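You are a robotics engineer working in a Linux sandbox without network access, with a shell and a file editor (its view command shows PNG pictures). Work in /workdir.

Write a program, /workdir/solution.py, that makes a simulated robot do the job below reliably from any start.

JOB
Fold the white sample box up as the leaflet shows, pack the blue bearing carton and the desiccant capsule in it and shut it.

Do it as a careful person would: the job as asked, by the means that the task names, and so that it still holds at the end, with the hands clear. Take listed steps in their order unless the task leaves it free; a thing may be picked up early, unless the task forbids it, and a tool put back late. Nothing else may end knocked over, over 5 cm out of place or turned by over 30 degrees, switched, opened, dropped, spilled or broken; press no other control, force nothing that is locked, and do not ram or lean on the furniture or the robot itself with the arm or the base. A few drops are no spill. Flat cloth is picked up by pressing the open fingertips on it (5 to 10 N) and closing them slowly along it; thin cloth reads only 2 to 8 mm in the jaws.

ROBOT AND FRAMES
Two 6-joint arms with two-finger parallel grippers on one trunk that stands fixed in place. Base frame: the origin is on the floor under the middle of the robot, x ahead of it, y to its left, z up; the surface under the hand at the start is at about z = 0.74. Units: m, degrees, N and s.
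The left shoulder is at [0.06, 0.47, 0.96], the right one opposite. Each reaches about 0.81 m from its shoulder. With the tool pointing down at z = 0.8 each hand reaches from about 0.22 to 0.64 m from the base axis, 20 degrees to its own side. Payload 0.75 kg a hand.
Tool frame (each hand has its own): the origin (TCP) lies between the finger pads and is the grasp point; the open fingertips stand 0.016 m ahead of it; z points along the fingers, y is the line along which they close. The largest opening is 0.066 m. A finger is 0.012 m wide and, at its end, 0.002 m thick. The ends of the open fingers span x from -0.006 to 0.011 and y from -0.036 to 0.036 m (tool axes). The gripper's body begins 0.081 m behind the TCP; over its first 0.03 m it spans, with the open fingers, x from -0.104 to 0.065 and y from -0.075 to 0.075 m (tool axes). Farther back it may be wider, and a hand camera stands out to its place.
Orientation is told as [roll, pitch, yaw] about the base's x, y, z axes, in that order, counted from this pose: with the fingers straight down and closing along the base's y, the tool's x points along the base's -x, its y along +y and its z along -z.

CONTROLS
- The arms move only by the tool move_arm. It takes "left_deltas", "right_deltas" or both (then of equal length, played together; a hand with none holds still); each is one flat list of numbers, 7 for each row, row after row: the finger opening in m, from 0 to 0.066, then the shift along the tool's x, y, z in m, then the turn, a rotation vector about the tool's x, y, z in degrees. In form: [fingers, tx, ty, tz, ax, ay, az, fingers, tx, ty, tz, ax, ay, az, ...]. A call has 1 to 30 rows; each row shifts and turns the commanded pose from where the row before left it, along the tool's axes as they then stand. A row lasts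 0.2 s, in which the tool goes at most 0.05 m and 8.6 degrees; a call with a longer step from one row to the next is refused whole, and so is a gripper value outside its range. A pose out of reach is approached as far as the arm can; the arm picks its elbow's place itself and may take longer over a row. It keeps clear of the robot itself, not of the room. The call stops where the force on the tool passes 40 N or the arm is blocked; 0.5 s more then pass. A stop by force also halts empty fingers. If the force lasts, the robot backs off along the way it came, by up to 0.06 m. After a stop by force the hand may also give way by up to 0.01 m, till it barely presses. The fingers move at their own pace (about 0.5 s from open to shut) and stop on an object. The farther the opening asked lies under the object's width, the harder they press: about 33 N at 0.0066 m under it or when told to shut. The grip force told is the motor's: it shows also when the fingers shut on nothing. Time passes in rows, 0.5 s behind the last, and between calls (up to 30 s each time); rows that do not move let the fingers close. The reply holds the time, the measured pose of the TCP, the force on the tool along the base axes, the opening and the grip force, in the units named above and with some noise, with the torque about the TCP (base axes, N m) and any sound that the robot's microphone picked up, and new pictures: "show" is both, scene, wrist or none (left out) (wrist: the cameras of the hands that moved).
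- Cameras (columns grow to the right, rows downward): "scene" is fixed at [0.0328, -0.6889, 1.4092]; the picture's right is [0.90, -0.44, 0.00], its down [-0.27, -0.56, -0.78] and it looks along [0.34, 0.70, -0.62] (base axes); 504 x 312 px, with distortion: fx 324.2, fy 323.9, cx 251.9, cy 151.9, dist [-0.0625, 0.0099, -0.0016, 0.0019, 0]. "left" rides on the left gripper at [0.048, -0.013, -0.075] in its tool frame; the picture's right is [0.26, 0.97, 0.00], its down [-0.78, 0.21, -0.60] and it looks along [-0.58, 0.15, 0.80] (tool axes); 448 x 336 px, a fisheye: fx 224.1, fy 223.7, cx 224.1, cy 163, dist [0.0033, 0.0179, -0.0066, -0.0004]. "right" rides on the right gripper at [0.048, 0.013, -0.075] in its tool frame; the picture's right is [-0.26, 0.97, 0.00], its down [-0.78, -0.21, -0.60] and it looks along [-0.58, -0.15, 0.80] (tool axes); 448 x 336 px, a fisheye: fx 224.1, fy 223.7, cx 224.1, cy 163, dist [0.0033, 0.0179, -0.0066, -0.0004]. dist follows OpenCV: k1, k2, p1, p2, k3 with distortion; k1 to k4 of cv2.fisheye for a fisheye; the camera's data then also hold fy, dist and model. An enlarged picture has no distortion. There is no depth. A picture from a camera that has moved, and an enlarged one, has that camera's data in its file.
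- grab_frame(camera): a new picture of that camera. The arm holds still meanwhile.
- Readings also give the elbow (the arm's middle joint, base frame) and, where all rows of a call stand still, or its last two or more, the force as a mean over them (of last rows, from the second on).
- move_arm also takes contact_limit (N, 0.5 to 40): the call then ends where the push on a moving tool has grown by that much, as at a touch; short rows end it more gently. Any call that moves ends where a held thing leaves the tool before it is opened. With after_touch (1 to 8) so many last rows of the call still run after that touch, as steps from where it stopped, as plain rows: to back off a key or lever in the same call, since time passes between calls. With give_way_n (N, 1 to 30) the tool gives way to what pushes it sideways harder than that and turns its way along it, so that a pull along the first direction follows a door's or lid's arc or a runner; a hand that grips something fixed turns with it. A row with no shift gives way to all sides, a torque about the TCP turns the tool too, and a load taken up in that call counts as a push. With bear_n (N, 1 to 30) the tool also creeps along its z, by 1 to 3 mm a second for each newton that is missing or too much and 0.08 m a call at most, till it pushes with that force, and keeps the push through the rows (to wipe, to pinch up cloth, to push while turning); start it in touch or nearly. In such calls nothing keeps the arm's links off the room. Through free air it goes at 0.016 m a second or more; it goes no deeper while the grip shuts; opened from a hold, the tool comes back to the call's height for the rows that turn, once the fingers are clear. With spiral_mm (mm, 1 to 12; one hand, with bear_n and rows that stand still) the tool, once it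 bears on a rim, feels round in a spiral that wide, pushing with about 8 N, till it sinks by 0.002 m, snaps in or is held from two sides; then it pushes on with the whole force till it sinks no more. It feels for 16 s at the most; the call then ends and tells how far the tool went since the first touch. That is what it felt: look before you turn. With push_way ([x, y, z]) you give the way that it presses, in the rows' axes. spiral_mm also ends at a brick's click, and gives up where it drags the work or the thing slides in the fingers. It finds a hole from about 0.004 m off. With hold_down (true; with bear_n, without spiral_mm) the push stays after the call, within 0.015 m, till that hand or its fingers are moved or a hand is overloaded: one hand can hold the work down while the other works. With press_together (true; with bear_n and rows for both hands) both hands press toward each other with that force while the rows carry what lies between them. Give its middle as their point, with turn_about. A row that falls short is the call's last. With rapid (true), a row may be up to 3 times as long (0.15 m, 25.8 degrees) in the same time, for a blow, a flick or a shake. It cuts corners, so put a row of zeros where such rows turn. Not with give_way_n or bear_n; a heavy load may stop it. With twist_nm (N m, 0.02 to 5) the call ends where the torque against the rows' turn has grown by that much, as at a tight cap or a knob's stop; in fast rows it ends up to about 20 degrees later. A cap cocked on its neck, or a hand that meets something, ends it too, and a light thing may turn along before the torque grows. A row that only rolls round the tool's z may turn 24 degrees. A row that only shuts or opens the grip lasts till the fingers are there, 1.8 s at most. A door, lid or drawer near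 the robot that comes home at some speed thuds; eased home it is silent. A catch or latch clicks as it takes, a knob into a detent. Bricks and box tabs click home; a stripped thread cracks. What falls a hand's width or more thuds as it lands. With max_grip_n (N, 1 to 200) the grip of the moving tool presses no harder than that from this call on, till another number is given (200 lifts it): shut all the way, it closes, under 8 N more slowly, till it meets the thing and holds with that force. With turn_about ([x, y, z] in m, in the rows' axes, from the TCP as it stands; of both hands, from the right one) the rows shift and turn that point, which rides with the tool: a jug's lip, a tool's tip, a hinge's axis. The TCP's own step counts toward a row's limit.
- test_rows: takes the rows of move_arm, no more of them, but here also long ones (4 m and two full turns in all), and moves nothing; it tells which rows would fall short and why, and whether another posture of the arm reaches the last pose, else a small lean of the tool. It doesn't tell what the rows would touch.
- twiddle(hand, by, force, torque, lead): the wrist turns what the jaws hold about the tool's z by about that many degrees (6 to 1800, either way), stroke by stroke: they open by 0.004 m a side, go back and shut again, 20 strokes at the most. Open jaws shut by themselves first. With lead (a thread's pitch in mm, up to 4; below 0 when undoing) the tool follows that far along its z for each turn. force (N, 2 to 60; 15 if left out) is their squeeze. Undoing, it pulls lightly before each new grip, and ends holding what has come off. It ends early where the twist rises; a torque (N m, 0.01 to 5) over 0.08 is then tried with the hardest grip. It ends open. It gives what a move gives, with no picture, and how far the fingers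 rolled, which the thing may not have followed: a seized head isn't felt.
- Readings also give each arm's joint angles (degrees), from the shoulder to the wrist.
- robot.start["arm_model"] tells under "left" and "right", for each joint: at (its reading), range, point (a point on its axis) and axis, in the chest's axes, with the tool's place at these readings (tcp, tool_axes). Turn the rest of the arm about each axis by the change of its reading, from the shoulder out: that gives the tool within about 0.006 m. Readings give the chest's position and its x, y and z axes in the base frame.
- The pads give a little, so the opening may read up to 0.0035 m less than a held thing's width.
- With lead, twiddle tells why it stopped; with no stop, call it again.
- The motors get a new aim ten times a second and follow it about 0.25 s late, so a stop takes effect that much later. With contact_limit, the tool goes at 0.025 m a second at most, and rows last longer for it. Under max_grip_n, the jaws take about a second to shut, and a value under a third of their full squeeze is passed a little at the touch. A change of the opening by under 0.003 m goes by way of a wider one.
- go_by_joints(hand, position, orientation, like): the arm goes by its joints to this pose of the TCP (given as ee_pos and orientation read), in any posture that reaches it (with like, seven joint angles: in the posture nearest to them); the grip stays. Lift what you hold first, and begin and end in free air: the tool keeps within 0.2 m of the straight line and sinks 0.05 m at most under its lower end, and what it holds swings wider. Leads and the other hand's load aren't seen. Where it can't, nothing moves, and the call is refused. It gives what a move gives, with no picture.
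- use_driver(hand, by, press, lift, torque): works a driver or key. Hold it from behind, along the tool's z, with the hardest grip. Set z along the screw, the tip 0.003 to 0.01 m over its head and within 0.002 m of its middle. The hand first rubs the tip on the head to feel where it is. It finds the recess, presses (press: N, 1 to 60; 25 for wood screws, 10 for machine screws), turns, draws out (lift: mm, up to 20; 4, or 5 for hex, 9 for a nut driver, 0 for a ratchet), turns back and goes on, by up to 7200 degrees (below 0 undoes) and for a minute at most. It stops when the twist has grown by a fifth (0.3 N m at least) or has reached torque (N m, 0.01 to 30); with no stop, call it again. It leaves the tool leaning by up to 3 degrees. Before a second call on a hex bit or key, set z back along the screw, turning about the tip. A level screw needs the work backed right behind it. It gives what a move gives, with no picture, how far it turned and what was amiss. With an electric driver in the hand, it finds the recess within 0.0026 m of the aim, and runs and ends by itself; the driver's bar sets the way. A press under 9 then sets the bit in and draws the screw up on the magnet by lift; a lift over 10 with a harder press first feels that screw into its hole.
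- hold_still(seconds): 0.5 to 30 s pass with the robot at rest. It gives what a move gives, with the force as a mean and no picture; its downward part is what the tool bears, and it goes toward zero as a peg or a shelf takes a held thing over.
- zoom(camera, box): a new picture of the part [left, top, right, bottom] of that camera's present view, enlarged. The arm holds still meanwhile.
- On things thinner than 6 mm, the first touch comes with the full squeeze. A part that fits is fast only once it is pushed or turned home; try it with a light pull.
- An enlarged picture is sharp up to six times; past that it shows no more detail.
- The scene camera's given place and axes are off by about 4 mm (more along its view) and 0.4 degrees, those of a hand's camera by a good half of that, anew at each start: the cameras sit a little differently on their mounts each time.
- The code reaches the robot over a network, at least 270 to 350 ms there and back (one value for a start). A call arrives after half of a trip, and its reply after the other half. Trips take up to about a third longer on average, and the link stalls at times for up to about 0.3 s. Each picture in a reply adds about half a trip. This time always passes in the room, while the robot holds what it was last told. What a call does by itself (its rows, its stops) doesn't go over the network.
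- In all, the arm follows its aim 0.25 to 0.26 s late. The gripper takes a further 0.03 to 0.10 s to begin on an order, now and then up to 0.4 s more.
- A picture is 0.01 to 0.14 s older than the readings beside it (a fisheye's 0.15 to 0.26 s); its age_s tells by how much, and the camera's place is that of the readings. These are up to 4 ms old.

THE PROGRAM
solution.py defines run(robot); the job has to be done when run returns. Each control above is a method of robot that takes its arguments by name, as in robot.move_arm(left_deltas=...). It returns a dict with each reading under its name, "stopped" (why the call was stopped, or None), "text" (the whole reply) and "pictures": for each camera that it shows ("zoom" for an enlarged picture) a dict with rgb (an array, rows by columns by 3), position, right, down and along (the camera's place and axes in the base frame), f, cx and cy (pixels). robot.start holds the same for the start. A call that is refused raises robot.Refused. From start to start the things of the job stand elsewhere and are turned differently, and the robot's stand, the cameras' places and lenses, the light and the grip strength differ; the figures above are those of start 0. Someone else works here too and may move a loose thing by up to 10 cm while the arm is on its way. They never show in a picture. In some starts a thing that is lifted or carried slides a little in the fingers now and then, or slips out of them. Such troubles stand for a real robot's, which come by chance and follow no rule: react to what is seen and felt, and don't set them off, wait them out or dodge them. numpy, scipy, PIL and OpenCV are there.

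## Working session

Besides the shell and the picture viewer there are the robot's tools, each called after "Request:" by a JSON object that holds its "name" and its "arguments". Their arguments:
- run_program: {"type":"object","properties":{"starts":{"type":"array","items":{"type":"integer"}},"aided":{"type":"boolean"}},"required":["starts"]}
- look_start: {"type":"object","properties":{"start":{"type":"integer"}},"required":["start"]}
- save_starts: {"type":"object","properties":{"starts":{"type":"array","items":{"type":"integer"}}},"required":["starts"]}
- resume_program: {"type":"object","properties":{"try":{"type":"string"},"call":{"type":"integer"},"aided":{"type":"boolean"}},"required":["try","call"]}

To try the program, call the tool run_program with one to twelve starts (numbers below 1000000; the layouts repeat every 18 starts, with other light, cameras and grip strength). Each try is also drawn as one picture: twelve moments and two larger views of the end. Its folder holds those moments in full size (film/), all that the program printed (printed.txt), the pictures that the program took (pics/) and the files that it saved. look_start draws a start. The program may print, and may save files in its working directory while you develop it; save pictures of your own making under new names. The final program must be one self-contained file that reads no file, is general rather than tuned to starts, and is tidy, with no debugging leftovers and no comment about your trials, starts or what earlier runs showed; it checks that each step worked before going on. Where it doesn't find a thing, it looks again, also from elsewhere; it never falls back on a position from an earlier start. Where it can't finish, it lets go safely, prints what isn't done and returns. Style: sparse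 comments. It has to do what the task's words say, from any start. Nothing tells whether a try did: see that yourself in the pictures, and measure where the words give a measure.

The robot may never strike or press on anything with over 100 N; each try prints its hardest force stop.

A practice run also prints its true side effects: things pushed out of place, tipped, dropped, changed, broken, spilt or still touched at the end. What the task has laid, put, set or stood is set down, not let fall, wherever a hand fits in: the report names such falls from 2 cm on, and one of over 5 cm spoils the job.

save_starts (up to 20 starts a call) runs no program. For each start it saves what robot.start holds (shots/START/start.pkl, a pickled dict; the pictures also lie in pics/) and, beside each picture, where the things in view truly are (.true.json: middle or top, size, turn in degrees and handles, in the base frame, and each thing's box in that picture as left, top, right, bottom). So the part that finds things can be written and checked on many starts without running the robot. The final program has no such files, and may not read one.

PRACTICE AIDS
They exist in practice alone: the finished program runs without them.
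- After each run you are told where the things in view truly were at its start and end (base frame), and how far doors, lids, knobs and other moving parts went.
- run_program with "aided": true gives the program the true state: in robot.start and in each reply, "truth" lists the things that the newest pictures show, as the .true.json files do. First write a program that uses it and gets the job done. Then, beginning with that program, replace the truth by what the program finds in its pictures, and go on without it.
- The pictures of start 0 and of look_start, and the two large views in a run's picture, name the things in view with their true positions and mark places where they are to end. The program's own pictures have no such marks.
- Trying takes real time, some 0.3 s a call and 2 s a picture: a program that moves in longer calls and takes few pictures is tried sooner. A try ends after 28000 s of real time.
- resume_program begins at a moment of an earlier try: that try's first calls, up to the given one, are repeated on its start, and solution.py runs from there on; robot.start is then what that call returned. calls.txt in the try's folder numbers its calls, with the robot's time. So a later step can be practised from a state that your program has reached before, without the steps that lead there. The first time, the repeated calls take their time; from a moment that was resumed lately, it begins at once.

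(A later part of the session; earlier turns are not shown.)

```bash
cd /workdir; cat src/60_job.py
```

```text
# ---------------------------------------------------------------- folding

SIDES = {"far": 1, "near": -1}
OWN_SIDE = {"left": 1, "right": -1}
SIDE_HINGE, SIDE_WIDTH = 76.5, 48.7
FOOT = vec(81.6, 1.4)
HOLD = 14.0


def arc(first, last, step=15.0):
    return np.linspace(first, last, int(np.ceil(abs(last - first) / step)) + 1)


def cos(a):
    return np.cos(a * DEG)


def sin(a):
    return np.sin(a * DEG)


def way(a):
    return vec(cos(a), sin(a))


class Folder:
    """The moves that fold the box."""

    def __init__(self, robot):
        self.rig = Rig(robot)
        self.box = None

    def at(self, p, R, gap=0.0, finger=None, force=(0, 0, 0)):
        """A pose in the box frame (mm). With finger, p is for the fingertip that lies toward that direction."""
        p = vec(*p)
        if finger is not None:
            p = p - R[:, 1] * np.sign(R[:, 1] @ finger) * gap / 2
        if p[2] - abs(R[2, 1]) * gap / 2 < -2:
            raise Trouble("a fingertip would be under the table")
        return Pose(self.box.at(*p), self.box.R @ R, gap * MM, self.box.R @ vec(*force))

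    def move(self, hand, path, **how):
        return self.rig.move(**how, **{hand: path})

    def go(self, hand, pose, height=90):
        """Up, across and down to a pose, with the fingertips at least that many mm over the table on the way."""
        here = self.rig.arms[hand].goal.but(force=np.zeros(3))
        near = np.linalg.norm((here.p - pose.p)[:2]) < 0.03 and np.linalg.norm(rotvec(here.R @ pose.R.T)) < 20 * DEG
        z = max(TABLE + height * MM * (not near), min(here.p[2], pose.p[2]))
        rise, over = [q.shifted(EZ * max(0, z - q.p[2])) for q in (here, pose)]
        arm = self.rig.arms[hand]
        while rise.p[2] > here.p[2] + 0.01 and not arm.reaches(rise.shifted(EZ * 0.01)):
            rise = rise.shifted(-EZ * 0.01)
        midway = rise.toward(over, 0.5).but(R=forward(hand, (arm.joints(rise) + arm.joints(over)) / 2)[1])
        self.move(hand, [here, rise, midway, over, pose], free=True)

    def stand_by(self, hand):
        s = OWN_SIDE[hand]
        self.go(hand, Pose((0.3, s * 0.27, TABLE + 0.2), aim(0), OPEN))

    def hold(self, hand, pose):
        """Comes down on the box and presses it on the table."""
        touch, here = pose.but(force=np.zeros(3)), self.rig.arms[hand].goal
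        if np.linalg.norm(here.p - pose.p) < 0.03:
            self.move(hand, [here.but(force=np.zeros(3)).shifted(EZ * 0.008), touch.shifted(EZ * 0.01)], step=10)
        else:
            self.go(hand, touch.shifted(EZ * 0.015))
        self.move(hand, [touch, pose], step=5)

    def drag(self, x, y, yaw, check):
        """Slides the blank with a finger of each hand pressed on it, till the one that trails has come far enough."""
        start, goal = vec(self.box.x, self.box.y, self.box.yaw), vec(x, y, yaw * DEG)
        back = -105 if self.box.x > 0.33 else -60

        def fingers(t, z=3, force=0.0):
            box = Box(*start + (goal - start) * t)
            left, right = box.at(0, 140, z), box.at(0, back, z)
            out = (left - SHOULDER["left"])[:2]
            lean = unit(out) * np.interp(np.linalg.norm(out), [0.55, 0.75], [18, 48])
            return {"left": Pose(left, aim(90, *lean), 0, -EZ * force), "right": Pose(right, aim(0, 0, 15), 0, -EZ * force)}

        for hand, pose in fingers(0, 18).items():
            self.go(hand, pose)
        check()
        self.rig.move(step=5, **{h: [fingers(0)[h], fingers(0, force=7)[h]] for h in HANDS})
        began = {h: arm.pose.p for h, arm in self.rig.arms.items()}
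        ways = {h: fingers(1)[h].p - fingers(0)[h].p for h in HANDS}
        longest = max(map(np.linalg.norm, ways.values()))
        sent = come = 0.0
        while (1 - come) * longest > 0.002 and (sent - come) * longest < 0.035:
            stages = [fingers(t, force=7) for t in np.linspace(sent, sent + 1 - come, 5)[1:]]
            self.rig.move(step=7, turn=3, rest=1, **{h: [stage[h] for stage in stages] for h in HANDS})
            sent += 1 - come
            come = min((self.rig.arms[h].pose.p - began[h]) @ way / (way @ way)
                       for h, way in ways.items() if np.linalg.norm(way) > longest / 2)
        eased = {h: arm.goal.but(p=np.r_[arm.pose.p[:2], arm.goal.p[2]]) for h, arm in self.rig.arms.items()}
        self.rig.move(step=10, **{h: [p, p.but(force=np.zeros(3)).shifted(EZ * 0.03)] for h, p in eased.items()})
        self.box.x, self.box.y, self.box.yaw = goal

    def pull(self, x, y, yaw):
        """Slides the box by its rolled front wall."""
        def pose(z, gap):
            return self.at((0, 78.2, z), aim(0), gap)

        self.go("left", pose(62, 36), height=70)
        self.move("left", [pose(22, 36), pose(22, 0)], step=12, rest=1)
        self.box.x, self.box.y, self.box.yaw = x, y, yaw * DEG
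        self.move("left", pose(23, 0), step=12, turn=3, rest=1)
        self.move("left", [pose(23, 30), pose(66, 30)], step=12)

    def beside(self, s, x, y, z, lean=6, push=0.0, lift=0.0, gap=66, away=1):
        """The right hand with its outer finger at a side wall, pushing inward and lifting."""
        return self.at((s * x, y, z), aim(-90, -s * lean, away), gap, s * EX, (-s * push, 0, lift))

    def brace(self, s, y, push=0.0):
        return self.at((-s * 22, y, 3), aim(0, 0, -40), force=(s * push, 0, -HOLD))

    def crease_side(self, side):
        """Lifts the far edge of the blank by friction, with the card behind that side's crease held down."""
        y, edge = -5, SIDE_HINGE + SIDE_WIDTH
        if side == "far":
            hinge, top, push, step = SIDE_HINGE, 40, 10, 3
            held = lambda force: self.brace(1, 25, force / 2)
        else:
            hinge, top, push, step = -SIDE_HINGE, 31, 7, 6
            held = lambda force: self.at((-106, 20, 3), aim(0, -12, -20), force=(force / 3, 0, -12))

        def pose(x, z, push=0.0, lift=0.0):
            return self.beside(1, x, y, z, push=push, lift=lift, away=np.interp(self.box.x, [0.35, 0.38], [1, 5]))

        def on_edge(a, push):
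            r = edge - hinge
            return pose(hinge + r * cos(a) - 0.6, max(0, r * sin(a) - 2), push * cos(a), 100 / r - push * sin(a))

        self.go("right", pose(edge + 6, 15), height=70)
        self.hold("left", held(0))
        self.move("right", [pose(edge + 6, 0), pose(edge + 6, 0, 0, -1.5), pose(edge, 0, 3, -1.5)], step=5)
        ramp = np.linspace(3, push, 4)
        self.rig.move(right=[pose(edge, 0, f, -3) for f in ramp], left=[held(f) for f in ramp])
        self.move("right", [on_edge(a, push) for a in arc(2, top, 7)], step=step)
        self.rig.move(right=[on_edge(a, 2) for a in arc(top, 6, 7)] + [pose(edge + 8, 22), pose(edge + 8, 40)],
                      left=held(0), step=10)
        self.move("left", held(0).but(force=np.zeros(3)).shifted(EZ * 0.025), step=5)

    def raise_side(self, side):
        """Pushes a side wall far past upright, twice: a crease keeps only about half of its bend."""
        s, y, start = SIDES[side], -5, min(self.box.angles[side], 72)

        def on_edge(a, push, clear=0.0):
            below = np.clip(SIDE_WIDTH * sin(a) - 2, 0, 7 + a / 18)
            return self.beside(s, SIDE_HINGE + SIDE_WIDTH * cos(a) - below * 0.2 + clear, y,
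                               SIDE_WIDTH * sin(a) - below, push=push * cos(a / 2), lift=push / 3)

        def on_face(a, push):
            return self.beside(s, SIDE_HINGE + 41 * cos(a) + 1.4 * sin(a), y, 1.4 + 41 * sin(a) - 1.4 * cos(a),
                               np.interp(a, [120, 160], [12, 6]), push * sin(a), push * cos(a), 30,
                               np.interp(a, [120, 150], [8, 15]))

        self.go("right", on_edge(start, 0, 8), height=70)
        self.hold("left", self.brace(s, 25))
        self.move("right", [on_edge(start, 3)] + [on_edge(a, 4) for a in arc(start + 4, 76)], step=5)
        for top, push in ((150, 8), (160, 13)):
            press = [on_face(135 + (top - 135) * t, 3 + (push - 3) * t) for t in np.linspace(0, 1, int(push * 0.7))[1:]]
            self.move("right", [on_face(a, 3) for a in arc(85, 135)] + press, step=8, rest=1)
            self.move("right", [on_face(a, 0) for a in arc(130, 65, 22)], step=12)
        self.move("right", self.beside(s, 105, y, 70, 10, gap=30))
        self.box.angles[side] = 85

    def fold_ear(self, hand, side, end):
        """Sweeps an ear round its crease, nearly onto its side wall, with the outer one of the open fingers."""
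        s, e = SIDES[side], 1 if end == "front" else -1
        a = self.box.angles[side]
        up, inward = vec(s * cos(a), 0, sin(a)), vec(-s * sin(a), 0, cos(a))

        def pose(b, clear=5.0, z=29):
            along, ahead = e * EY * cos(b) + inward * sin(b), unit((inward * cos(b) - e * EY * sin(b)) * vec(1, 1, 0))
            p = vec(s * SIDE_HINGE, e * 78.2, 1.4) + along * 39
            p = p + up * (z - p[2]) / up[2] - ahead * clear
            return self.at(p, aim(90 * e, -s * np.interp(b, [0, 130], [8, -3]), -(16 + 7 * s) if e > 0 else 22), 40, s * EX, ahead * (b > 0))

        start = min(self.box.angles[f"{side} {end} ear"], 45)
        self.go(hand, pose(start, 11 + 20 * cos(a)), height=75)
        self.move(hand, [pose(b) for b in arc(start + 10, 160)], step=8, rest=1)
        back = [pose(b).but(force=np.zeros(3)) for b in arc(135, 55, 20)]
        self.move(hand, back + [back[-1].shifted(EZ * 0.055)], step=15)
        self.box.angles[f"{side} {end} ear"] = 80

    def straighten_side(self, hand, side, y):
        s, a = SIDES[side], self.box.angles[side]

        def pose(x, push=0.0):
            return self.at((s * x, y, 32), aim(90 * np.sign(y), -s * 6, -(16 + 7 * s) * np.sign(y)), 45, s * EX, (-s * push, 0, 0))

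        clear = SIDE_HINGE + SIDE_WIDTH * cos(a) + 9
        self.go(hand, pose(clear), height=75)
        self.move(hand, [pose(81, 2)], step=8, rest=1)
        self.move(hand, [pose(clear - 6), pose(clear - 6).shifted(EZ * 0.05)], step=12)

    def prise(self, end, push, top):
        """Lifts an end of the blank by friction on its cut edge, till it stays high enough for a finger to get under."""
        hand, e, edge, r, tilt = ("left", 1, 185.9, 52, 0) if end == "front" else ("right", -1, 324.7, 200, 1)

        def pose(y, z, push=0.0, lift=0.0, a=0):
            return self.at((0, e * (edge + y), z), aim(0, 0, -e * (10 + a * tilt)), 66, e * EY, (0, -e * push, lift))

        self.go(hand, pose(7, 15), height=75)
        self.move(hand, [pose(7, 0), pose(7, 0, 0, -1.5), pose(0, 0, 3, -1.5)], step=5)
        lifting = [pose(r * cos(a) - r, r * sin(a) - 1.5, push * (1 - a / 105), 50 / r, a) for a in arc(top / 4, top, top / 4)]
        self.move(hand, [pose(0, 0, 4, -1 - push), pose(0, 0, push, -1 - push), pose(0, 3, push)] + lifting, step=4, turn=3)
        self.move(hand, [pose(r * cos(a) - r + out, r * sin(a), a=top) for a, out in ((top * 0.65, 5), (top * 0.55, 35))], step=8)

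    def scoop(self, e, x, y, z, force=(0, 0, 0), yaw=0):
        """An open hand laid low at one end of the box, so that its lower finger is a ramp; y counts outward."""
        return self.at((x, e * y, z), aim(yaw, 0, -54 * e), 66, e * EY, vec(*force) * (1, e, 1))

    def swung(self, e, hinge, a, r, force=0.0):
        return self.scoop(e, 0, hinge + r * cos(a), 1.4 + r * sin(a), (0, -force * sin(a), force * cos(a)))

    def raise_front(self):
        self.go("left", self.scoop(1, 0, 212, 12), height=25)
        self.move("left", [self.scoop(1, 0, y, z, (0, -f, f / 2)) for y, z, f in
                           ((205, 2, 0), (174, 2, 0), (168, 11, 1), (155, 20, 2))], step=5)
        self.move("left", [self.swung(1, 81.6, a, 60, 2) for a in arc(28, 94)], step=8)
        self.move("left", [self.swung(1, 81.6, a, r) for a, r in ((60, 62), (35, 70), (18, 125), (25, 140))], step=15)
        self.box.angles["front"] = 45

    def on(self, panel, p, gap, angles=None, yaw=0, slant=0, force=(0, 0, 0)):
        """The jaws round a panel from the lid's free end; p in mm on the flat blank, the creases at those angles."""
        R, t = self.box.copy(angles).frames()[panel]
        return Pose(t + R @ vec(*p) * MM, R @ rz(slant * DEG) @ aim(yaw, 0, 90), gap * MM, R @ vec(*force))

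    def raise_back(self):
        def held(back, lid, gap=0, y=-268, pull=0.0):
            return self.on("lid", (0, y, 0), gap, {"back": back, "lid": lid}, force=(0, -pull, 0))

        self.go("right", self.scoop(-1, 0, 350, 8), height=25)
        self.move("right", [self.scoop(-1, 0, 340, 5), self.scoop(-1, 0, 305, 5), self.swung(-1, 81.6, 15, 200), self.swung(-1, 81.6, 30, 187)], step=12)
        self.move("right", [held(15, 22, 30), held(15, 22)], step=12, rest=1)
        self.move("right", [held(a, np.interp(a, [15, 60], [22, 4]), pull=3) for a in arc(25, 92)], step=15, rest=1)
        self.move("right", [held(a, 4) for a in arc(80, 40)] + [held(40, 4, 45), held(40, 4, 45, -345)], step=20)
        self.box.angles.update(back=40, lid=5)

    def fold_wing(self, side):
        """Takes a wing by its corner and turns it as far as the finger on its inside allows."""
        s, wing, start = SIDES[side], side + " wing", self.box.angles[side + " wing"]
        slant = 15 + 5 * s

        def held(a, gap=0, out=0):
            return self.on(wing, (s * (100 + out * sin(slant)), -250 - out * cos(slant), 0), gap, {wing: a}, 90 + 90 * s, slant * s)

        self.go("right", held(start, 50, 45), height=200)
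        self.move("right", [held(start, 50), held(start)], step=15, rest=1)
        self.move("right", [held(a) for a in arc(start + 10, 122 + slant)], step=10, rest=1)
        self.move("right", [held(a) for a in arc(120, 65)] + [held(65, 20), held(65, 20, 45)], step=15)
        self.box.angles[wing] = 68

    def flatten_wing(self, side):
        """With one finger behind the lid, wipes the wing inward with the other and pinches it flat."""
        s, wing, start = SIDES[side], side + " wing", self.box.angles[side + " wing"]

        def pose(a, y=-250, clear=0.0, shut=False):
            behind = np.interp(a, [45, 90, 135, 180], [12, 11, 7.5, 1.4]) + clear
            # The lid gives way sideways under the wipe, the more so the stiffer the wing already stands.
            shove = np.interp(a, [start + 10, 135], [0, np.interp(start, [70, 80], [13, 20])])
            x, z = vec(71.9 - shove, 0) + np.interp(a, [135, 170], [31, 29]) * way(a) + behind * way(a - 90)
            gap = max(z, 4) + 2
            return self.on("lid", (s * x, y, gap / 2 - 2), 0 if shut else gap, force=(-2 * s * sin(a) * (not clear), 0, 0))

        self.go("right", pose(start, -295, 10).but(gap=0.05), height=150)
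        self.move("right", [pose(start, clear=10).but(gap=0.05), pose(start, clear=5)], step=15)
        self.move("right", [pose(a) for a in arc(start + 10, 160)] + [pose(175, shut=True)], step=6, rest=3)
        self.move("right", [pose(a, clear=2) for a in arc(150, 70, 20)] + [pose(70, -295, 5)], step=15)
        self.box.angles[wing] = 90

    def fold_flap(self):
        def held(a, gap=0, out=0):
            lowered = {n: self.box.angles[n] * np.interp(a, [0, 100], [1, 0.6]) for n in ("back", "lid")}
            return self.on("flap", (0, -297 - out, 0), gap, lowered | {"flap": a})

        start = self.box.angles["flap"]
        self.go("right", held(start, 50, 45), height=200)
        self.move("right", [held(start, 50), held(start)], step=15, rest=1)
        self.move("right", [held(a) for a in arc(start + 10, 115)], step=12, rest=1)
        self.move("right", [held(a) for a in arc(100, 50)] + [held(50, 30), held(50, 30, 55)], step=15)
        self.box.angles["flap"] = 55

    def crease_top(self):
        """Clamps the inner wall together with the wall's top, so that only the crease below them can take the bend."""
        def held(wall, heading, gap=0, out=0, push=0.0):
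            tip = FOOT + 49.1 * way(wall) + (out - 1) * way(heading)
            return self.at((0, *tip), aim(0, 0, heading - 90), gap, force=(0, *way(heading) * -push))

        wall = self.box.angles["front"]
        heading = np.clip(wall + self.box.angles["top"] + self.box.angles["inner"] - 15, 60, 112)
        self.go("left", held(wall, heading, 60, 72), height=90)
        self.move("left", [held(wall, heading, 60, 10)] + [held(wall, heading, gap) for gap in (50, 50, 30, 12, 0)], step=10, rest=2)
        twist = ([held(wall + (4 - wall) * t, heading + (106 - heading) * t, 0, 2 * t, 2 + 4 * t) for t in np.linspace(0, 1, 6)[1:]]
                 + [held(4, a, 0, 2, 7) for a in (110, 114, 117)])
        self.move("left", list(filter(self.rig.left.reaches, twist)), step=5, turn=4, rest=1)
        self.move("left", [held(a, 104, 0, 3) for a in (20, 35, 50)] + [held(50, 104, 24, out) for out in (3, 65)], step=12)
        self.box.angles.update(front=28, top=50, inner=min(self.box.angles["inner"], 30))

    def roll_front(self):
        """Folds the wall's top and the inner wall down with one finger while the other keeps the front wall upright."""
        def by_front(wall, gap=66, out=0):
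            tip = FOOT + 36 * way(wall) + 1.4 * way(wall - 90) + out * way(34)
            return self.at((0, *(tip - gap / 2 * way(-56))), aim(0, 0, -56), gap, force=(0, -1.5 * (not out), 0))

        def jaws(heading, r, lean, wall, inward, down):
            """One fingertip on the inner wall, r mm from its crease; the other just outside the front wall."""
            top = wall + np.interp(heading - wall, [0, 30, 65, 115, 170], [0, 12, 40, 85, 85])
            tip = FOOT + 49.1 * way(wall) + 6.7 * way(top) + r * way(heading) + 1.4 * way(heading - 90)
            outer = way(min(wall, 88) - 90)
            gap = min(66, ((FOOT - tip) @ outer + 1.4) / (way(-lean) @ outer))
            return self.at((0, *(tip + way(-lean) * gap / 2)), aim(0, 0, -lean), gap, force=(0, -inward, -down))

        under = np.clip(1.35 * self.box.angles["front"] - 24, 3, 60)
        self.go("left", by_front(under, out=65), height=75)
        self.move("left", [by_front(under, out=5)] + [by_front(a) for a in arc(under, 88)], step=10)
        # Pressed close to the two creases, the card bends at the upper one; pressed far out, at the inner one.
        self.move("left", [by_front(88, gap) for gap in (56, 46, 38)] + [jaws(165, 12, 46, 90, 1, 8), jaws(190, 12, 42, 90, 1, 9)],
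                  step=3.5, turn=3)
        self.move("left", [jaws(182, 28, 30, 88, 1, 3), jaws(185, 42, 20, 88, 1, 3), jaws(203, 42, 12, 88, 1, 3),
                           jaws(222, 42, 5, 89, 0, 3), jaws(240, 43, 0, 90, 0, 3)], step=4, turn=3)

    def pinch_front(self):
        """Squeezes the inner wall home by its lower edge, then works it down till its tabs click in their slots."""
        def pose(gap, z, down=0.0):
            return self.at((0, 83.5 - max(gap, 10) / 2, z), aim(0), gap, force=(0, 0, -down))

        for down in (3, 7, 0):
            self.move("left", [pose(29, 5, down)] * 3 + [pose(gap, 6) for gap in (24, 20, 15, 0)], step=4, rest=2)
            if self.rig.left.gap < 0.012:
                break
        else:
            self.move("left", [self.at((0, 72, z), aim(0), 66) for z in (10, 10, 10, 60)], step=10)
            self.box.angles.update(front=52, top=45, inner=45)
            raise Trouble("the inner wall does not come home")
        for down in (16, 20, 20):
            self.move("left", [pose(13, 6), pose(13, 19), pose(13, 17)] + [pose(0, 17)] * 3 + [pose(0, 17, down)] * 3
                      + [pose(7, 17, 10)] * 3, step=5)
            if self.rig.clicks >= 2:
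                break
        self.move("left", [self.at((0, 78, z), aim(0), 26) for z in (10, 66)], step=15)
        self.box.angles.update(front=90, top=80, inner=100)

    def seat_tabs(self):
        def pose(z, force=0.0):
            return self.at((0, 76.5, z), aim(90), force=(0, 0, -force))

        self.go("left", pose(62), height=66)
        self.move("left", [pose(53)] + [pose(52, f) for f in arc(3, 18, 2.5)], step=4, rest=1)
        self.move("left", [pose(52), pose(70)], step=10)
        self.box.angles.update(top=90, inner=90)

    def behind_lid(self, back, lid, u, force=(0, 0)):
        """The right hand's upper finger on the outside of the lid, u mm from its crease; the lower one behind the box."""
        tip = (FOOT + 49.1 * way(back) + u * way(back + lid) + 1.4 * way(back + lid - 90)) * (-1, 1)
        lean = min(54, np.arccos(np.clip((tip[0] + 84.5) / 62, 0, 1)) / DEG)
        return self.at((0, *(tip - 31 * way(lean))), aim(0, 0, lean), 62, force=(0, *force))

    def pushing_lid(self, back, lid, u, more=0.0):
        force = (110 / u if lid > 25 else 110 / (u + 49)) + more
        return self.behind_lid(back, lid, u, force * vec(sin(back + lid), cos(back + lid)))

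    def lower_lid(self):
        back, lid = self.box.angles["back"], self.box.angles["lid"]
        self.hold("left", self.at((0, 77, 52), aim(0, 0, -40), force=(0, -1, -10)))
        self.go("right", self.behind_lid(back - 8, lid, 195), height=200)
        rising = [self.pushing_lid(back + (90 - back) * t, lid + max(22 - lid, 0) * t, u)
                  for t, u in ((0.18, 125), (0.5, 100), (0.74, 75), (1, 55))]
        self.move("right", [self.behind_lid(back - 5, lid, 140)] + rising, step=12)
        self.move("right", [self.pushing_lid(90, a, 52) for a in arc(max(lid, 22), 42, 10)], step=5, turn=3, rest=1)
        self.box.angles.update(back=90, lid=42)

    def tuck_flap(self):
        """A fingertip on the flap's face bends it in and goes down with it, while the right hand lowers the lid."""
        def on_flap(lid, flap, clear=0.0):
            R, t = self.box.copy({"back": 90, "lid": lid, "flap": flap}).frames()["flap"]
            push = 0 if clear else np.interp(flap, [50, 110], [0.5, 3])
            return Pose(t + R @ vec(0, -310, -3.5 - clear) * MM, self.box.R @ aim(0, 0, -45), 0, R @ EZ * push)

        lean = aim(0, 0, -45)
        self.move("left", [self.at((0, 77, 54), lean), self.at((0, 105, 75), lean), self.at((0, 105, 165), lean),
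                           on_flap(42, 52, 14)], step=20)
        stages = ((43, 55, 0), (46, 75, 0), (51, 92, 1), (58, 101, 2), (67, 103, 3))
        self.rig.move(left=[on_flap(lid, flap) for lid, flap, _ in stages],
                      right=[self.pushing_lid(90, lid + 1, 52, more) for lid, _, more in stages], step=4, turn=2)
        self.rig.move(left=[on_flap(74, 101), on_flap(79, 98)],
                      right=[self.pushing_lid(90, a, 52, more) for a, more in ((76, 4), (80, 3))], step=3, turn=2, rest=1)
        self.move("left", [self.at((0, 90, 64), lean), self.at((0, 95, 100), lean)], step=6)
        self.box.angles.update(lid=88, flap=90)

    def press_lid(self):
        """One finger presses the lid down till the other meets the top of the front wall."""
        def pose(z, force=0.0):
            return self.at((0, 61, z), aim(0), 32, force=(0, 0, -force))

        self.move("left", [pose(100), pose(75, 1), pose(52, 5)], step=5, rest=2)
        here = self.rig.right.goal.but(force=np.zeros(3))
        self.move("right", [here.shifted(self.box.R @ vec(0, -0.02, 0.02)), here.shifted(self.box.R @ vec(0, -0.05, 0.08))], step=10)
        self.move("left", [pose(60), pose(110)], step=6)
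```

```bash
cd /workdir; cat src/70_plan.py
```

```text
# ---------------------------------------------------------------- the job, step by step

WORK_Y = -0.073
PLACES = {"carton": -38, "capsule": 17}
GRIP_LEAN, GRIP_HEIGHT = 28, 8
SURVEY = [(-20, 50, 160, 0, 0, 20), (-50, 100, 130, 50, -10, 10), (-20, 30, 130, -30, 15, 25),
          (10, 20, 110, 60, -25, 25), (-20, 100, 140, 20, 22, -5)]
SEARCH = [(0.3, 0.17, -10), (0.3, 0.02, -20), (0.3, 0.3, 0), (0.22, 0.17, 0), (0.37, 0.1, -20), (0.3, -0.04, -10)]


class Unfinished(Exception):
    pass


class Job(Folder):
    def __init__(self, robot):
        super().__init__(robot)
        self.scene = View(robot.start["pictures"]["scene"])
        self.items, self.table_views = {}, []

    # ------------------------------------------------------------ seeing

    def scene_view(self):
        corners = np.array([self.box.at(x, y, z) for x in (-150, 150) for y in (-340, 200) for z in (0, 110)])
        pixels = self.scene.project(corners)
        return self.rig.view("scene", np.clip(np.r_[pixels.min(0), pixels.max(0)], 0, np.tile(self.scene.size - 1, 2)))

    def viewpoint(self, hand, k=0):
        s = OWN_SIDE[hand]
        raised = hand == "right" and self.box.angles["back"] + self.box.angles["lid"] > 15
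        x, y, z, lean = ((0, 0, 0, -20), (70, -30, 30, -24), (0, 40, 20, -15), (20, 0, 90, -15))[k]
        place = vec(265 + x, s * (115 + y + 85 * raised), 160 + z + 90 * raised) * MM + (0, WORK_Y, TABLE)
        return Pose(place, aim(0, lean, -2 - 20 * s), OPEN)

    def look(self, *hinges):
        """Finds the box anew, and the angles of these creases; in doubt from more places, at last with both hands."""
        views = []
        for k in range(4):
            if k == 2:
                views = []
                for hand in HANDS:
                    self.release(hand)
            free = [hand for hand, arm in self.rig.arms.items() if not arm.goal.force.any()]
            for hand in free:
                arm, pose = self.rig.arms[hand], self.viewpoint(hand, k)
                if arm.reaches(pose) and np.linalg.norm(pose.p - arm.goal.p) > 0.02:
                    self.go(hand, pose, height=(pose.p[2] - TABLE) / MM)
            views += [self.scene_view() if k < 3 else self.rig.view("scene")] + [self.rig.view(hand) for hand in free]
            box, sure = track(self.box, views, hinges, *((110, 28) if k < 2 else (280, 60)))
            if sure or (box and k >= 2):
                self.box = box
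                return
        raise Unfinished("find the box")

    def check_unmoved(self):
        box, _ = track(self.box, [self.scene_view()] + [self.rig.view(hand) for hand in HANDS], ())
        if box and np.hypot(box.x - self.box.x, box.y - self.box.y) > 0.02:
            self.box = box
            raise Trouble("the blank has been moved")

    def survey(self):
        """Learns from the flat blank where the cameras and the fingers truly are; anew if the blank is moved meanwhile."""
        calibration = self.rig.calibration
        before = calibration.x
        for _ in range(3):
            calibration.x, calibration.sightings, calibration.tips = before, [], []
            for hand in HANDS:
                self.stand_by(hand)
            self.find_blank()
            began = self.sight(self.scene_view(), 2)
            counts = [self.fly_over(hand) for hand in ("right", "left")]
            if min(counts) >= 3 and (not began or self.sight(self.scene_view(), 2)):
                tones, self.rig.span = read_table([view for view, *_ in calibration.sightings], self.box)
                self.rig.tones.update(tones)
                return
        raise Unfinished("measure the blank")

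    def find_blank(self):
        self.box = find_blank(self.rig.view("scene"))
        for hand, y in (("right", -0.15), ("left", 0.05), ("right", -0.3), ("left", 0.2)):
            if self.box is None:
                self.go(hand, Pose((0.28, y, TABLE + 0.24), aim(0, -15), OPEN), height=200)
                self.box = find_blank(self.rig.view(hand))
                self.stand_by(hand)
        if self.box is None:
            raise Unfinished("find the blank")

    def sight(self, view, doubt):
        info = locate_camera(view, self.box, doubt)
        return info is not None and self.rig.calibration.add(view, self.box, info)

    def fly_over(self, hand):
        """Sights the blank from several poses of a hand; gives the number of good sightings."""
        s, good = OWN_SIDE[hand], 0
        middle = vec((self.box.x + 0.35) / 2, self.box.y / 2, TABLE)
        poses = [Pose(middle + vec(x, s * y, z) * MM, aim(-s * yaw, lean_x, -s * lean_y), OPEN)
                 for x, y, z, yaw, lean_x, lean_y in SURVEY]
        for pose in filter(self.rig.arms[hand].reaches, poses + [self.viewpoint(hand)]):
            self.move(hand, pose, free=True, rest=1)
            good += self.sight(self.rig.view(hand), 2 if good else 8)
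        self.stand_by(hand)
        return good

    # ------------------------------------------------------------ trying till it holds

    def let_go(self, hand):
        """Takes the push off a hand and draws it back along its fingers."""
        arm = self.rig.arms[hand]
        here = arm.pose
        here.gap = min(OPEN, here.gap + 0.015) if here.gap > 0.001 else 0
        if here.p[2] < TABLE + 0.25:
            back = here.shifted(-here.R[:, 2] * 0.045 + EZ * 0.005)
            self.move(hand, [here, back, back.shifted(EZ * 0.03)], step=12)

    def release(self, hand):
        here = self.rig.arms[hand].goal
        if here.force.any():
            here = here.but(force=np.zeros(3))
            self.move(hand, [here, here.shifted(EZ * 0.02)], step=8)

    def back_off(self):
        for _ in range(3):
            try:
                for hand in HANDS:
                    self.let_go(hand)
                return
            except Trouble:
                pass

    def achieve(self, what, done, act, check, tries=4, enough=None):
        """Acts and checks, again and again till the step is done."""
        for _ in range(tries):
            if done():
                return
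            try:
                act()
            except Trouble as trouble:
                print(f"trying to {what}: {trouble}")
                self.back_off()
            check()
        if not (enough or done)():
            raise Unfinished(what)

    def bend(self, what, hinges, least, act, enough=None, tries=4, also=()):
        def reached(angle):
            return lambda: sum(self.box.angles[h] for h in hinges) >= angle

        self.achieve(what, reached(least), act, lambda: self.look(*hinges, *also), tries, reached(enough or least))

    def flat_place(self):
        """The x at which the flat blank lies near the robot, but with its near side on the table."""
        return np.clip(self.rig.span[0] + 0.12, 0.343, 0.372)

    def bring(self, x, within=6):
        """Gets the box to where the hands have room for the next step."""
        def near(times):
            return lambda: (abs(self.box.x - x) < within * times * MM and abs(self.box.y - WORK_Y) < 16 * times * MM
                            and abs(self.box.yaw / DEG) < 4.5 * times)

        def slide():
            for hand in HANDS:
                self.release(hand)
            if self.box.rolled:
                self.pull(x, WORK_Y, 0)
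            else:
                self.drag(x, WORK_Y, 0, self.check_unmoved if not near(4)() else lambda: None)

        self.achieve("slide the box into place", near(1), slide, self.look, 5, near(2))

    # ------------------------------------------------------------ the carton and the capsule

    def grip(self, x, y, z, yaw, gap):
        return Pose((x, y, TABLE + z * MM), rz(yaw * DEG) @ aim(90, 0, -GRIP_LEAN), gap * MM)

    def grip_yaw(self, name):
        """The turn of the jaws that suits the thing, the arm's reach and the other thing."""
        x, y, yaw = self.items[name]
        turns = np.arange(-90, 41, 10.0) if name == "capsule" else wrap(yaw / DEG, 90) + vec(-90, 0, 90)

        def cost(turn):
            pose = self.grip(x, y, GRIP_HEIGHT, turn, 66)
            q = self.rig.left.joints(pose)
            margin = np.minimum(q - JOINT_RANGE[:, 0], JOINT_RANGE[:, 1] - q).min() / DEG
            room = min([np.linalg.norm(pose.p[:2] + s * 0.04 * pose.R[:2, 1] - other[:2]) / MM
                        for n, other in self.items.items() if n != name for s in (1, -1)] + [55])
            clear = headroom("left", pose.p - pose.R @ TIP, pose.R, OPEN) / MM
            return abs(turn + 5) + 20 * max(0, 8 - margin) + 5 * (55 - room) + 10 * max(0, 20 - clear)

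        return min(turns, key=cost)

    def pick(self, name):
        """Homes in on the thing from above, looking again till it stays put; gives the turn of the jaws."""
        width = ITEM_WIDTH[name]
        for _ in range(5):
            aimed, turn = self.items[name], self.grip_yaw(name)
            self.go("left", self.grip(*aimed[:2], 62, turn, 66), height=100)
            seen = locate_item(name, self.rig.view("left"), aimed)
            if seen is None:
                raise Trouble(f"the {name} is not where it was")
            self.items[name] = seen
            if np.linalg.norm((seen - aimed)[:2]) < 0.006 and abs(self.grip_yaw(name) - turn) < 12:
                break
        else:
            raise Trouble(f"the {name} does not stay put")
        turn, gap = self.grip_yaw(name), min(66, width + 20)
        self.move("left", [self.grip(*seen[:2], z, turn, gap) for z in (40, GRIP_HEIGHT)], step=8, rest=1)
        self.move("left", self.grip(*seen[:2], GRIP_HEIGHT, turn, 0), rest=2)
        self.check_hold(name)
        return turn

    def check_hold(self, name):
        if abs(self.rig.left.gap / MM - ITEM_WIDTH[name] + 1) > 5:
            raise Trouble(f"the {name} is not square in the fingers")

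    def carry(self, name, route, floor, yaw):
        """Takes a thing along a route of (x, y, height in mm) and sets it down at the end of it, or else where it stood."""
        turn = self.pick(name)
        (x, y, _), start = route[-1], self.items[name][:2]
        route = [(min(start[0], route[0][0]), max(start[1], route[0][1]), 27)] + route + [(x, y, floor + 12)]
        path = [self.grip(*start, GRIP_HEIGHT + 27, turn, 0)] + [self.grip(*p, GRIP_HEIGHT + h, yaw, 0) for *p, h in route]
        try:
            self.move("left", path, step=15, turn=5, carrying=True)
        except Trouble:
            self.check_hold(name)
            here = self.rig.left.pose.p
            self.move("left", path[int(np.argmin([np.linalg.norm(pose.p - here) for pose in path]))::-1], step=15, turn=5)
            self.set_down(name, *start, 0, turn)
            raise
        self.check_hold(name)
        self.set_down(name, x, y, floor, yaw)

    def set_down(self, name, x, y, floor, yaw):
        z, gap = GRIP_HEIGHT + floor, ITEM_WIDTH[name] + 11
        self.move("left", self.grip(x, y, z - 1, yaw, 0), step=4, rest=2, carrying=True)
        self.move("left", [self.grip(x, y, z, yaw, gap)] * 3 + [self.grip(x, y, 70, yaw, gap)], step=10)
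        self.items[name] = vec(x, y, yaw * DEG)

    def find_items(self):
        """Looks the table over for both things, from more places if need be."""
        missing, self.table_views = set(PLACES), []
        for x, y, lean in SEARCH:
            self.go("left", Pose((x, y, TABLE + 0.21), aim(0, -12, lean), OPEN), height=180)
            self.table_views.insert(0, self.rig.view("left"))
            if len(self.table_views) == len(SEARCH):
                self.table_views.append(self.rig.view("scene"))
            for name in PLACES:
                seen = spot_item(name, self.table_views, self.items.get(name))
                if seen is not None:
                    self.items[name] = seen
                    missing.discard(name)
            if not missing:
                return
        # A thing that was felt to its place in the box and shows nowhere else is hidden by the walls or by glare.
        for name in missing:
            if not (name in self.items and self.box.rolled and self.packed(name)):
                raise Unfinished(f"find the {name}")

    def in_the_way(self, p):
        return p[1] < 0.165 or (abs(p[0] - 0.345) < 0.072 and p[1] < 0.3)

    def park(self, name):
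        others = [p[:2] for n, p in self.items.items() if n != name]
        spots = [vec(x, y) for y in np.arange(0.19, 0.36, 0.02) for x in np.arange(0.25, 0.54, 0.01)]
        spots = [p for p in spots if not any(self.in_the_way(p + d) for d in ((0.012, -0.012), (-0.012, -0.012)))
                 and all(np.linalg.norm(p - other) > 0.085 for other in others)]
        spots.sort(key=lambda p: np.linalg.norm((p - (0.43, 0.19)) * (1, 2)))
        views = self.table_views + [self.rig.view("scene")]
        spot = next((p for p in spots if bare_table(p, views, self.items[name])), None)
        if spot is None:
            raise Unfinished(f"find room for the {name}")
        self.carry(name, [(*spot, 27)], 0, 0)

    def clear_table(self):
        self.stand_by("right")
        self.find_items()
        for name in sorted(PLACES, key=lambda n: -self.items[n][1]):
            self.achieve(f"move the {name} aside", lambda: not self.in_the_way(self.items[name]),
                         lambda: self.park(name), self.find_items)

    def packed(self, name):
        x, y, _ = self.box.local(vec(*self.items[name][:2], TABLE))
        reach = ITEM_WIDTH[name] / 2
        return abs(x) + reach < 62 and -78 < y - reach and y + reach < 52

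    def pack(self):
        def put(name):
            route = [(*self.box.at(0, y, 0)[:2], h) for y, h in ((150, 27), (128, 62), (min(PLACES[name] + 40, 20), 62), (PLACES[name], 45))]
            inside = np.all(np.abs(self.box.local(vec(*self.items[name][:2], TABLE))) < 76)
            self.carry(name, route[-1:] if inside else route, 2.8, self.box.yaw / DEG)

        def check():
            self.look()
            self.find_items()

        self.find_items()
        for name in PLACES:
            self.achieve(f"pack the {name}", lambda: self.packed(name), lambda: put(name), check)

    # ------------------------------------------------------------ the leaflet's steps

    def sides_up(self):
        for side in ("near", "far"):
            self.bend(f"crease the {side} side", [side], 6.5,
                      lambda: (self.bring(self.flat_place(), 8), self.crease_side(side)), tries=10)
        for side, x in (("far", 0.338), ("near", 0.372)):
            self.bend(f"raise the {side} side", [side], 82, lambda: (self.bring(x), self.raise_side(side)), 76,
                      also=[side + " front ear", side + " back ear"])

    def hold_floor(self, hand):
        """The left hand presses with its fingers apart, since work on the lid tends to turn the box."""
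        spot, R, gap = ((0, -45, 3), aim(0, 0, 30), 0) if hand == "right" else ((0, 20, 3), aim(90, 0, -20), 66)
        if not self.rig.arms[hand].goal.force.any():
            self.hold(hand, self.at(spot, R, gap, force=(0, 0, -HOLD)))

    def ears_in(self, end):
        hand, holder = HANDS if end == "front" else HANDS[::-1]
        self.release(hand)
        for side in SIDES:
            self.bend(f"fold the {side} {end} ear", [f"{side} {end} ear"], 78,
                      lambda: (self.hold_floor(holder), self.fold_ear(hand, side, end)), 70, also=[side] * (end == "front"))

    def front_up(self):
        for side in ("near", "far"):
            self.bend(f"straighten the {side} side", [side], 83,
                      lambda: (self.hold_floor("right"), self.straighten_side("left", side, 35)), 76, 2)
        pushes = cycle((7, 9, 11))
        self.bend("lift the front edge", ["front", "top", "inner"], 14,
                  lambda: (self.hold_floor("right"), self.prise("front", next(pushes), 60)), tries=12)
        self.bend("raise the front wall", ["front"], 33,
                  lambda: (self.hold_floor("right"), self.raise_front()), also=["top", "inner"])

    def front_rolled(self):
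        def bent():
            return self.box.angles["top"] + self.box.angles["inner"]

        def roll():
            self.hold_floor("right")
            if not self.box.rolled:
                self.roll_front()
            else:
                self.go("left", self.at((0, 68, 66), aim(0), 34), height=70)
            self.pinch_front()
            self.seat_tabs()

        def check():
            self.look("front", "top", "inner")
            if self.box.rolled:
                self.box.angles.update(LOCKED)
            else:
                self.rig.clicks = 0

        least = max(42, bent() + 12)
        self.achieve("crease the top of the front wall", lambda: bent() > least,
                     lambda: (self.hold_floor("right"), self.crease_top()), check, 3, lambda: bent() > 35)
        self.achieve("roll the front wall till its tabs click", lambda: self.box.rolled and self.rig.clicks >= 2, roll, check)

    def back_up(self):
        self.release("right")
        ways = cycle(((4.5, 38), (4.5, 58), (6, 58)))
        self.bend("lift the lid's edge", ["back", "lid"], 5,
                  lambda: (self.hold_floor("left"), self.prise("back", *next(ways))), 3, tries=9)
        self.bend("raise the back wall", ["back", "lid"], 30, lambda: (self.hold_floor("left"), self.raise_back()))

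    def lid_folded(self):
        lid = ["back", "lid"]
        for side in SIDES:
            wing = [side + " wing"]
            self.bend(f"fold the {side} wing", wing, 50,
                      lambda: (self.bring(0.353), self.hold_floor("left"), self.fold_wing(side)), also=lid)
            self.bend(f"fold the {side} wing in", wing, 87,
                      lambda: (self.bring(0.353), self.hold_floor("left"), self.flatten_wing(side)), 81, also=lid)
        self.bend("fold the flap", ["flap"], 42, lambda: (self.hold_floor("left"), self.fold_flap()), also=lid)

    def shut(self):
        def within(gap):
            angles = self.box.angles
            return angles["back"] > 80 and angles["back"] + angles["lid"] > 180 - gap and angles["flap"] > 70

        def close():
            if not within(13):
                self.lower_lid()
                self.tuck_flap()
            self.press_lid()

        self.achieve("shut the lid", lambda: within(3), close, lambda: self.look("back", "lid", "flap"), enough=lambda: within(5))

    # ------------------------------------------------------------ the whole

    def steps(self):
        return [
            ("measure the blank", self.survey),
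            ("make room on the table", self.clear_table),
            ("slide the blank between the hands", lambda: (self.look(), self.bring(self.flat_place(), 15), self.survey())),
            ("raise the sides", self.sides_up),
            ("fold the front ears in", lambda: (self.bring(0.345), self.ears_in("front"))),
            ("raise the front wall", self.front_up),
            ("roll the front wall", self.front_rolled),
            ("fold the back ears in", lambda: (self.bring(0.353), self.ears_in("back"))),
            ("raise the back wall", self.back_up),
            ("fold the lid's wings and flap", self.lid_folded),
            ("pack the carton and the capsule", lambda: (self.release("left"), self.pack())),
            ("shut the box", self.shut),
        ]

    def persist(self, what, step):
        """Takes a step up again from a new look if a move between its tries goes wrong."""
        for again in range(3):
            try:
                if again and self.box:
                    self.look()
                return step()
            except (Trouble, self.rig.robot.Refused) as trouble:
                print(f"trying to {what}: {trouble}")
                self.rig.anchor()
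                self.back_off()
        raise Unfinished(what)

    def withdraw(self):
        for hand in HANDS:
            try:
                self.release(hand)
                self.stand_by(hand)
            except (Trouble, self.rig.robot.Refused):
                self.back_off()


def run(robot):
    job = Job(robot)
    steps = job.steps()
    try:
        while steps:
            job.persist(*steps[0])
            steps.pop(0)
        print("The box is folded, packed and shut.")
    except Unfinished as failure:
        print(f"Could not {failure}. Not done: {'; '.join(what for what, _ in steps)}.")
    job.withdraw()
```

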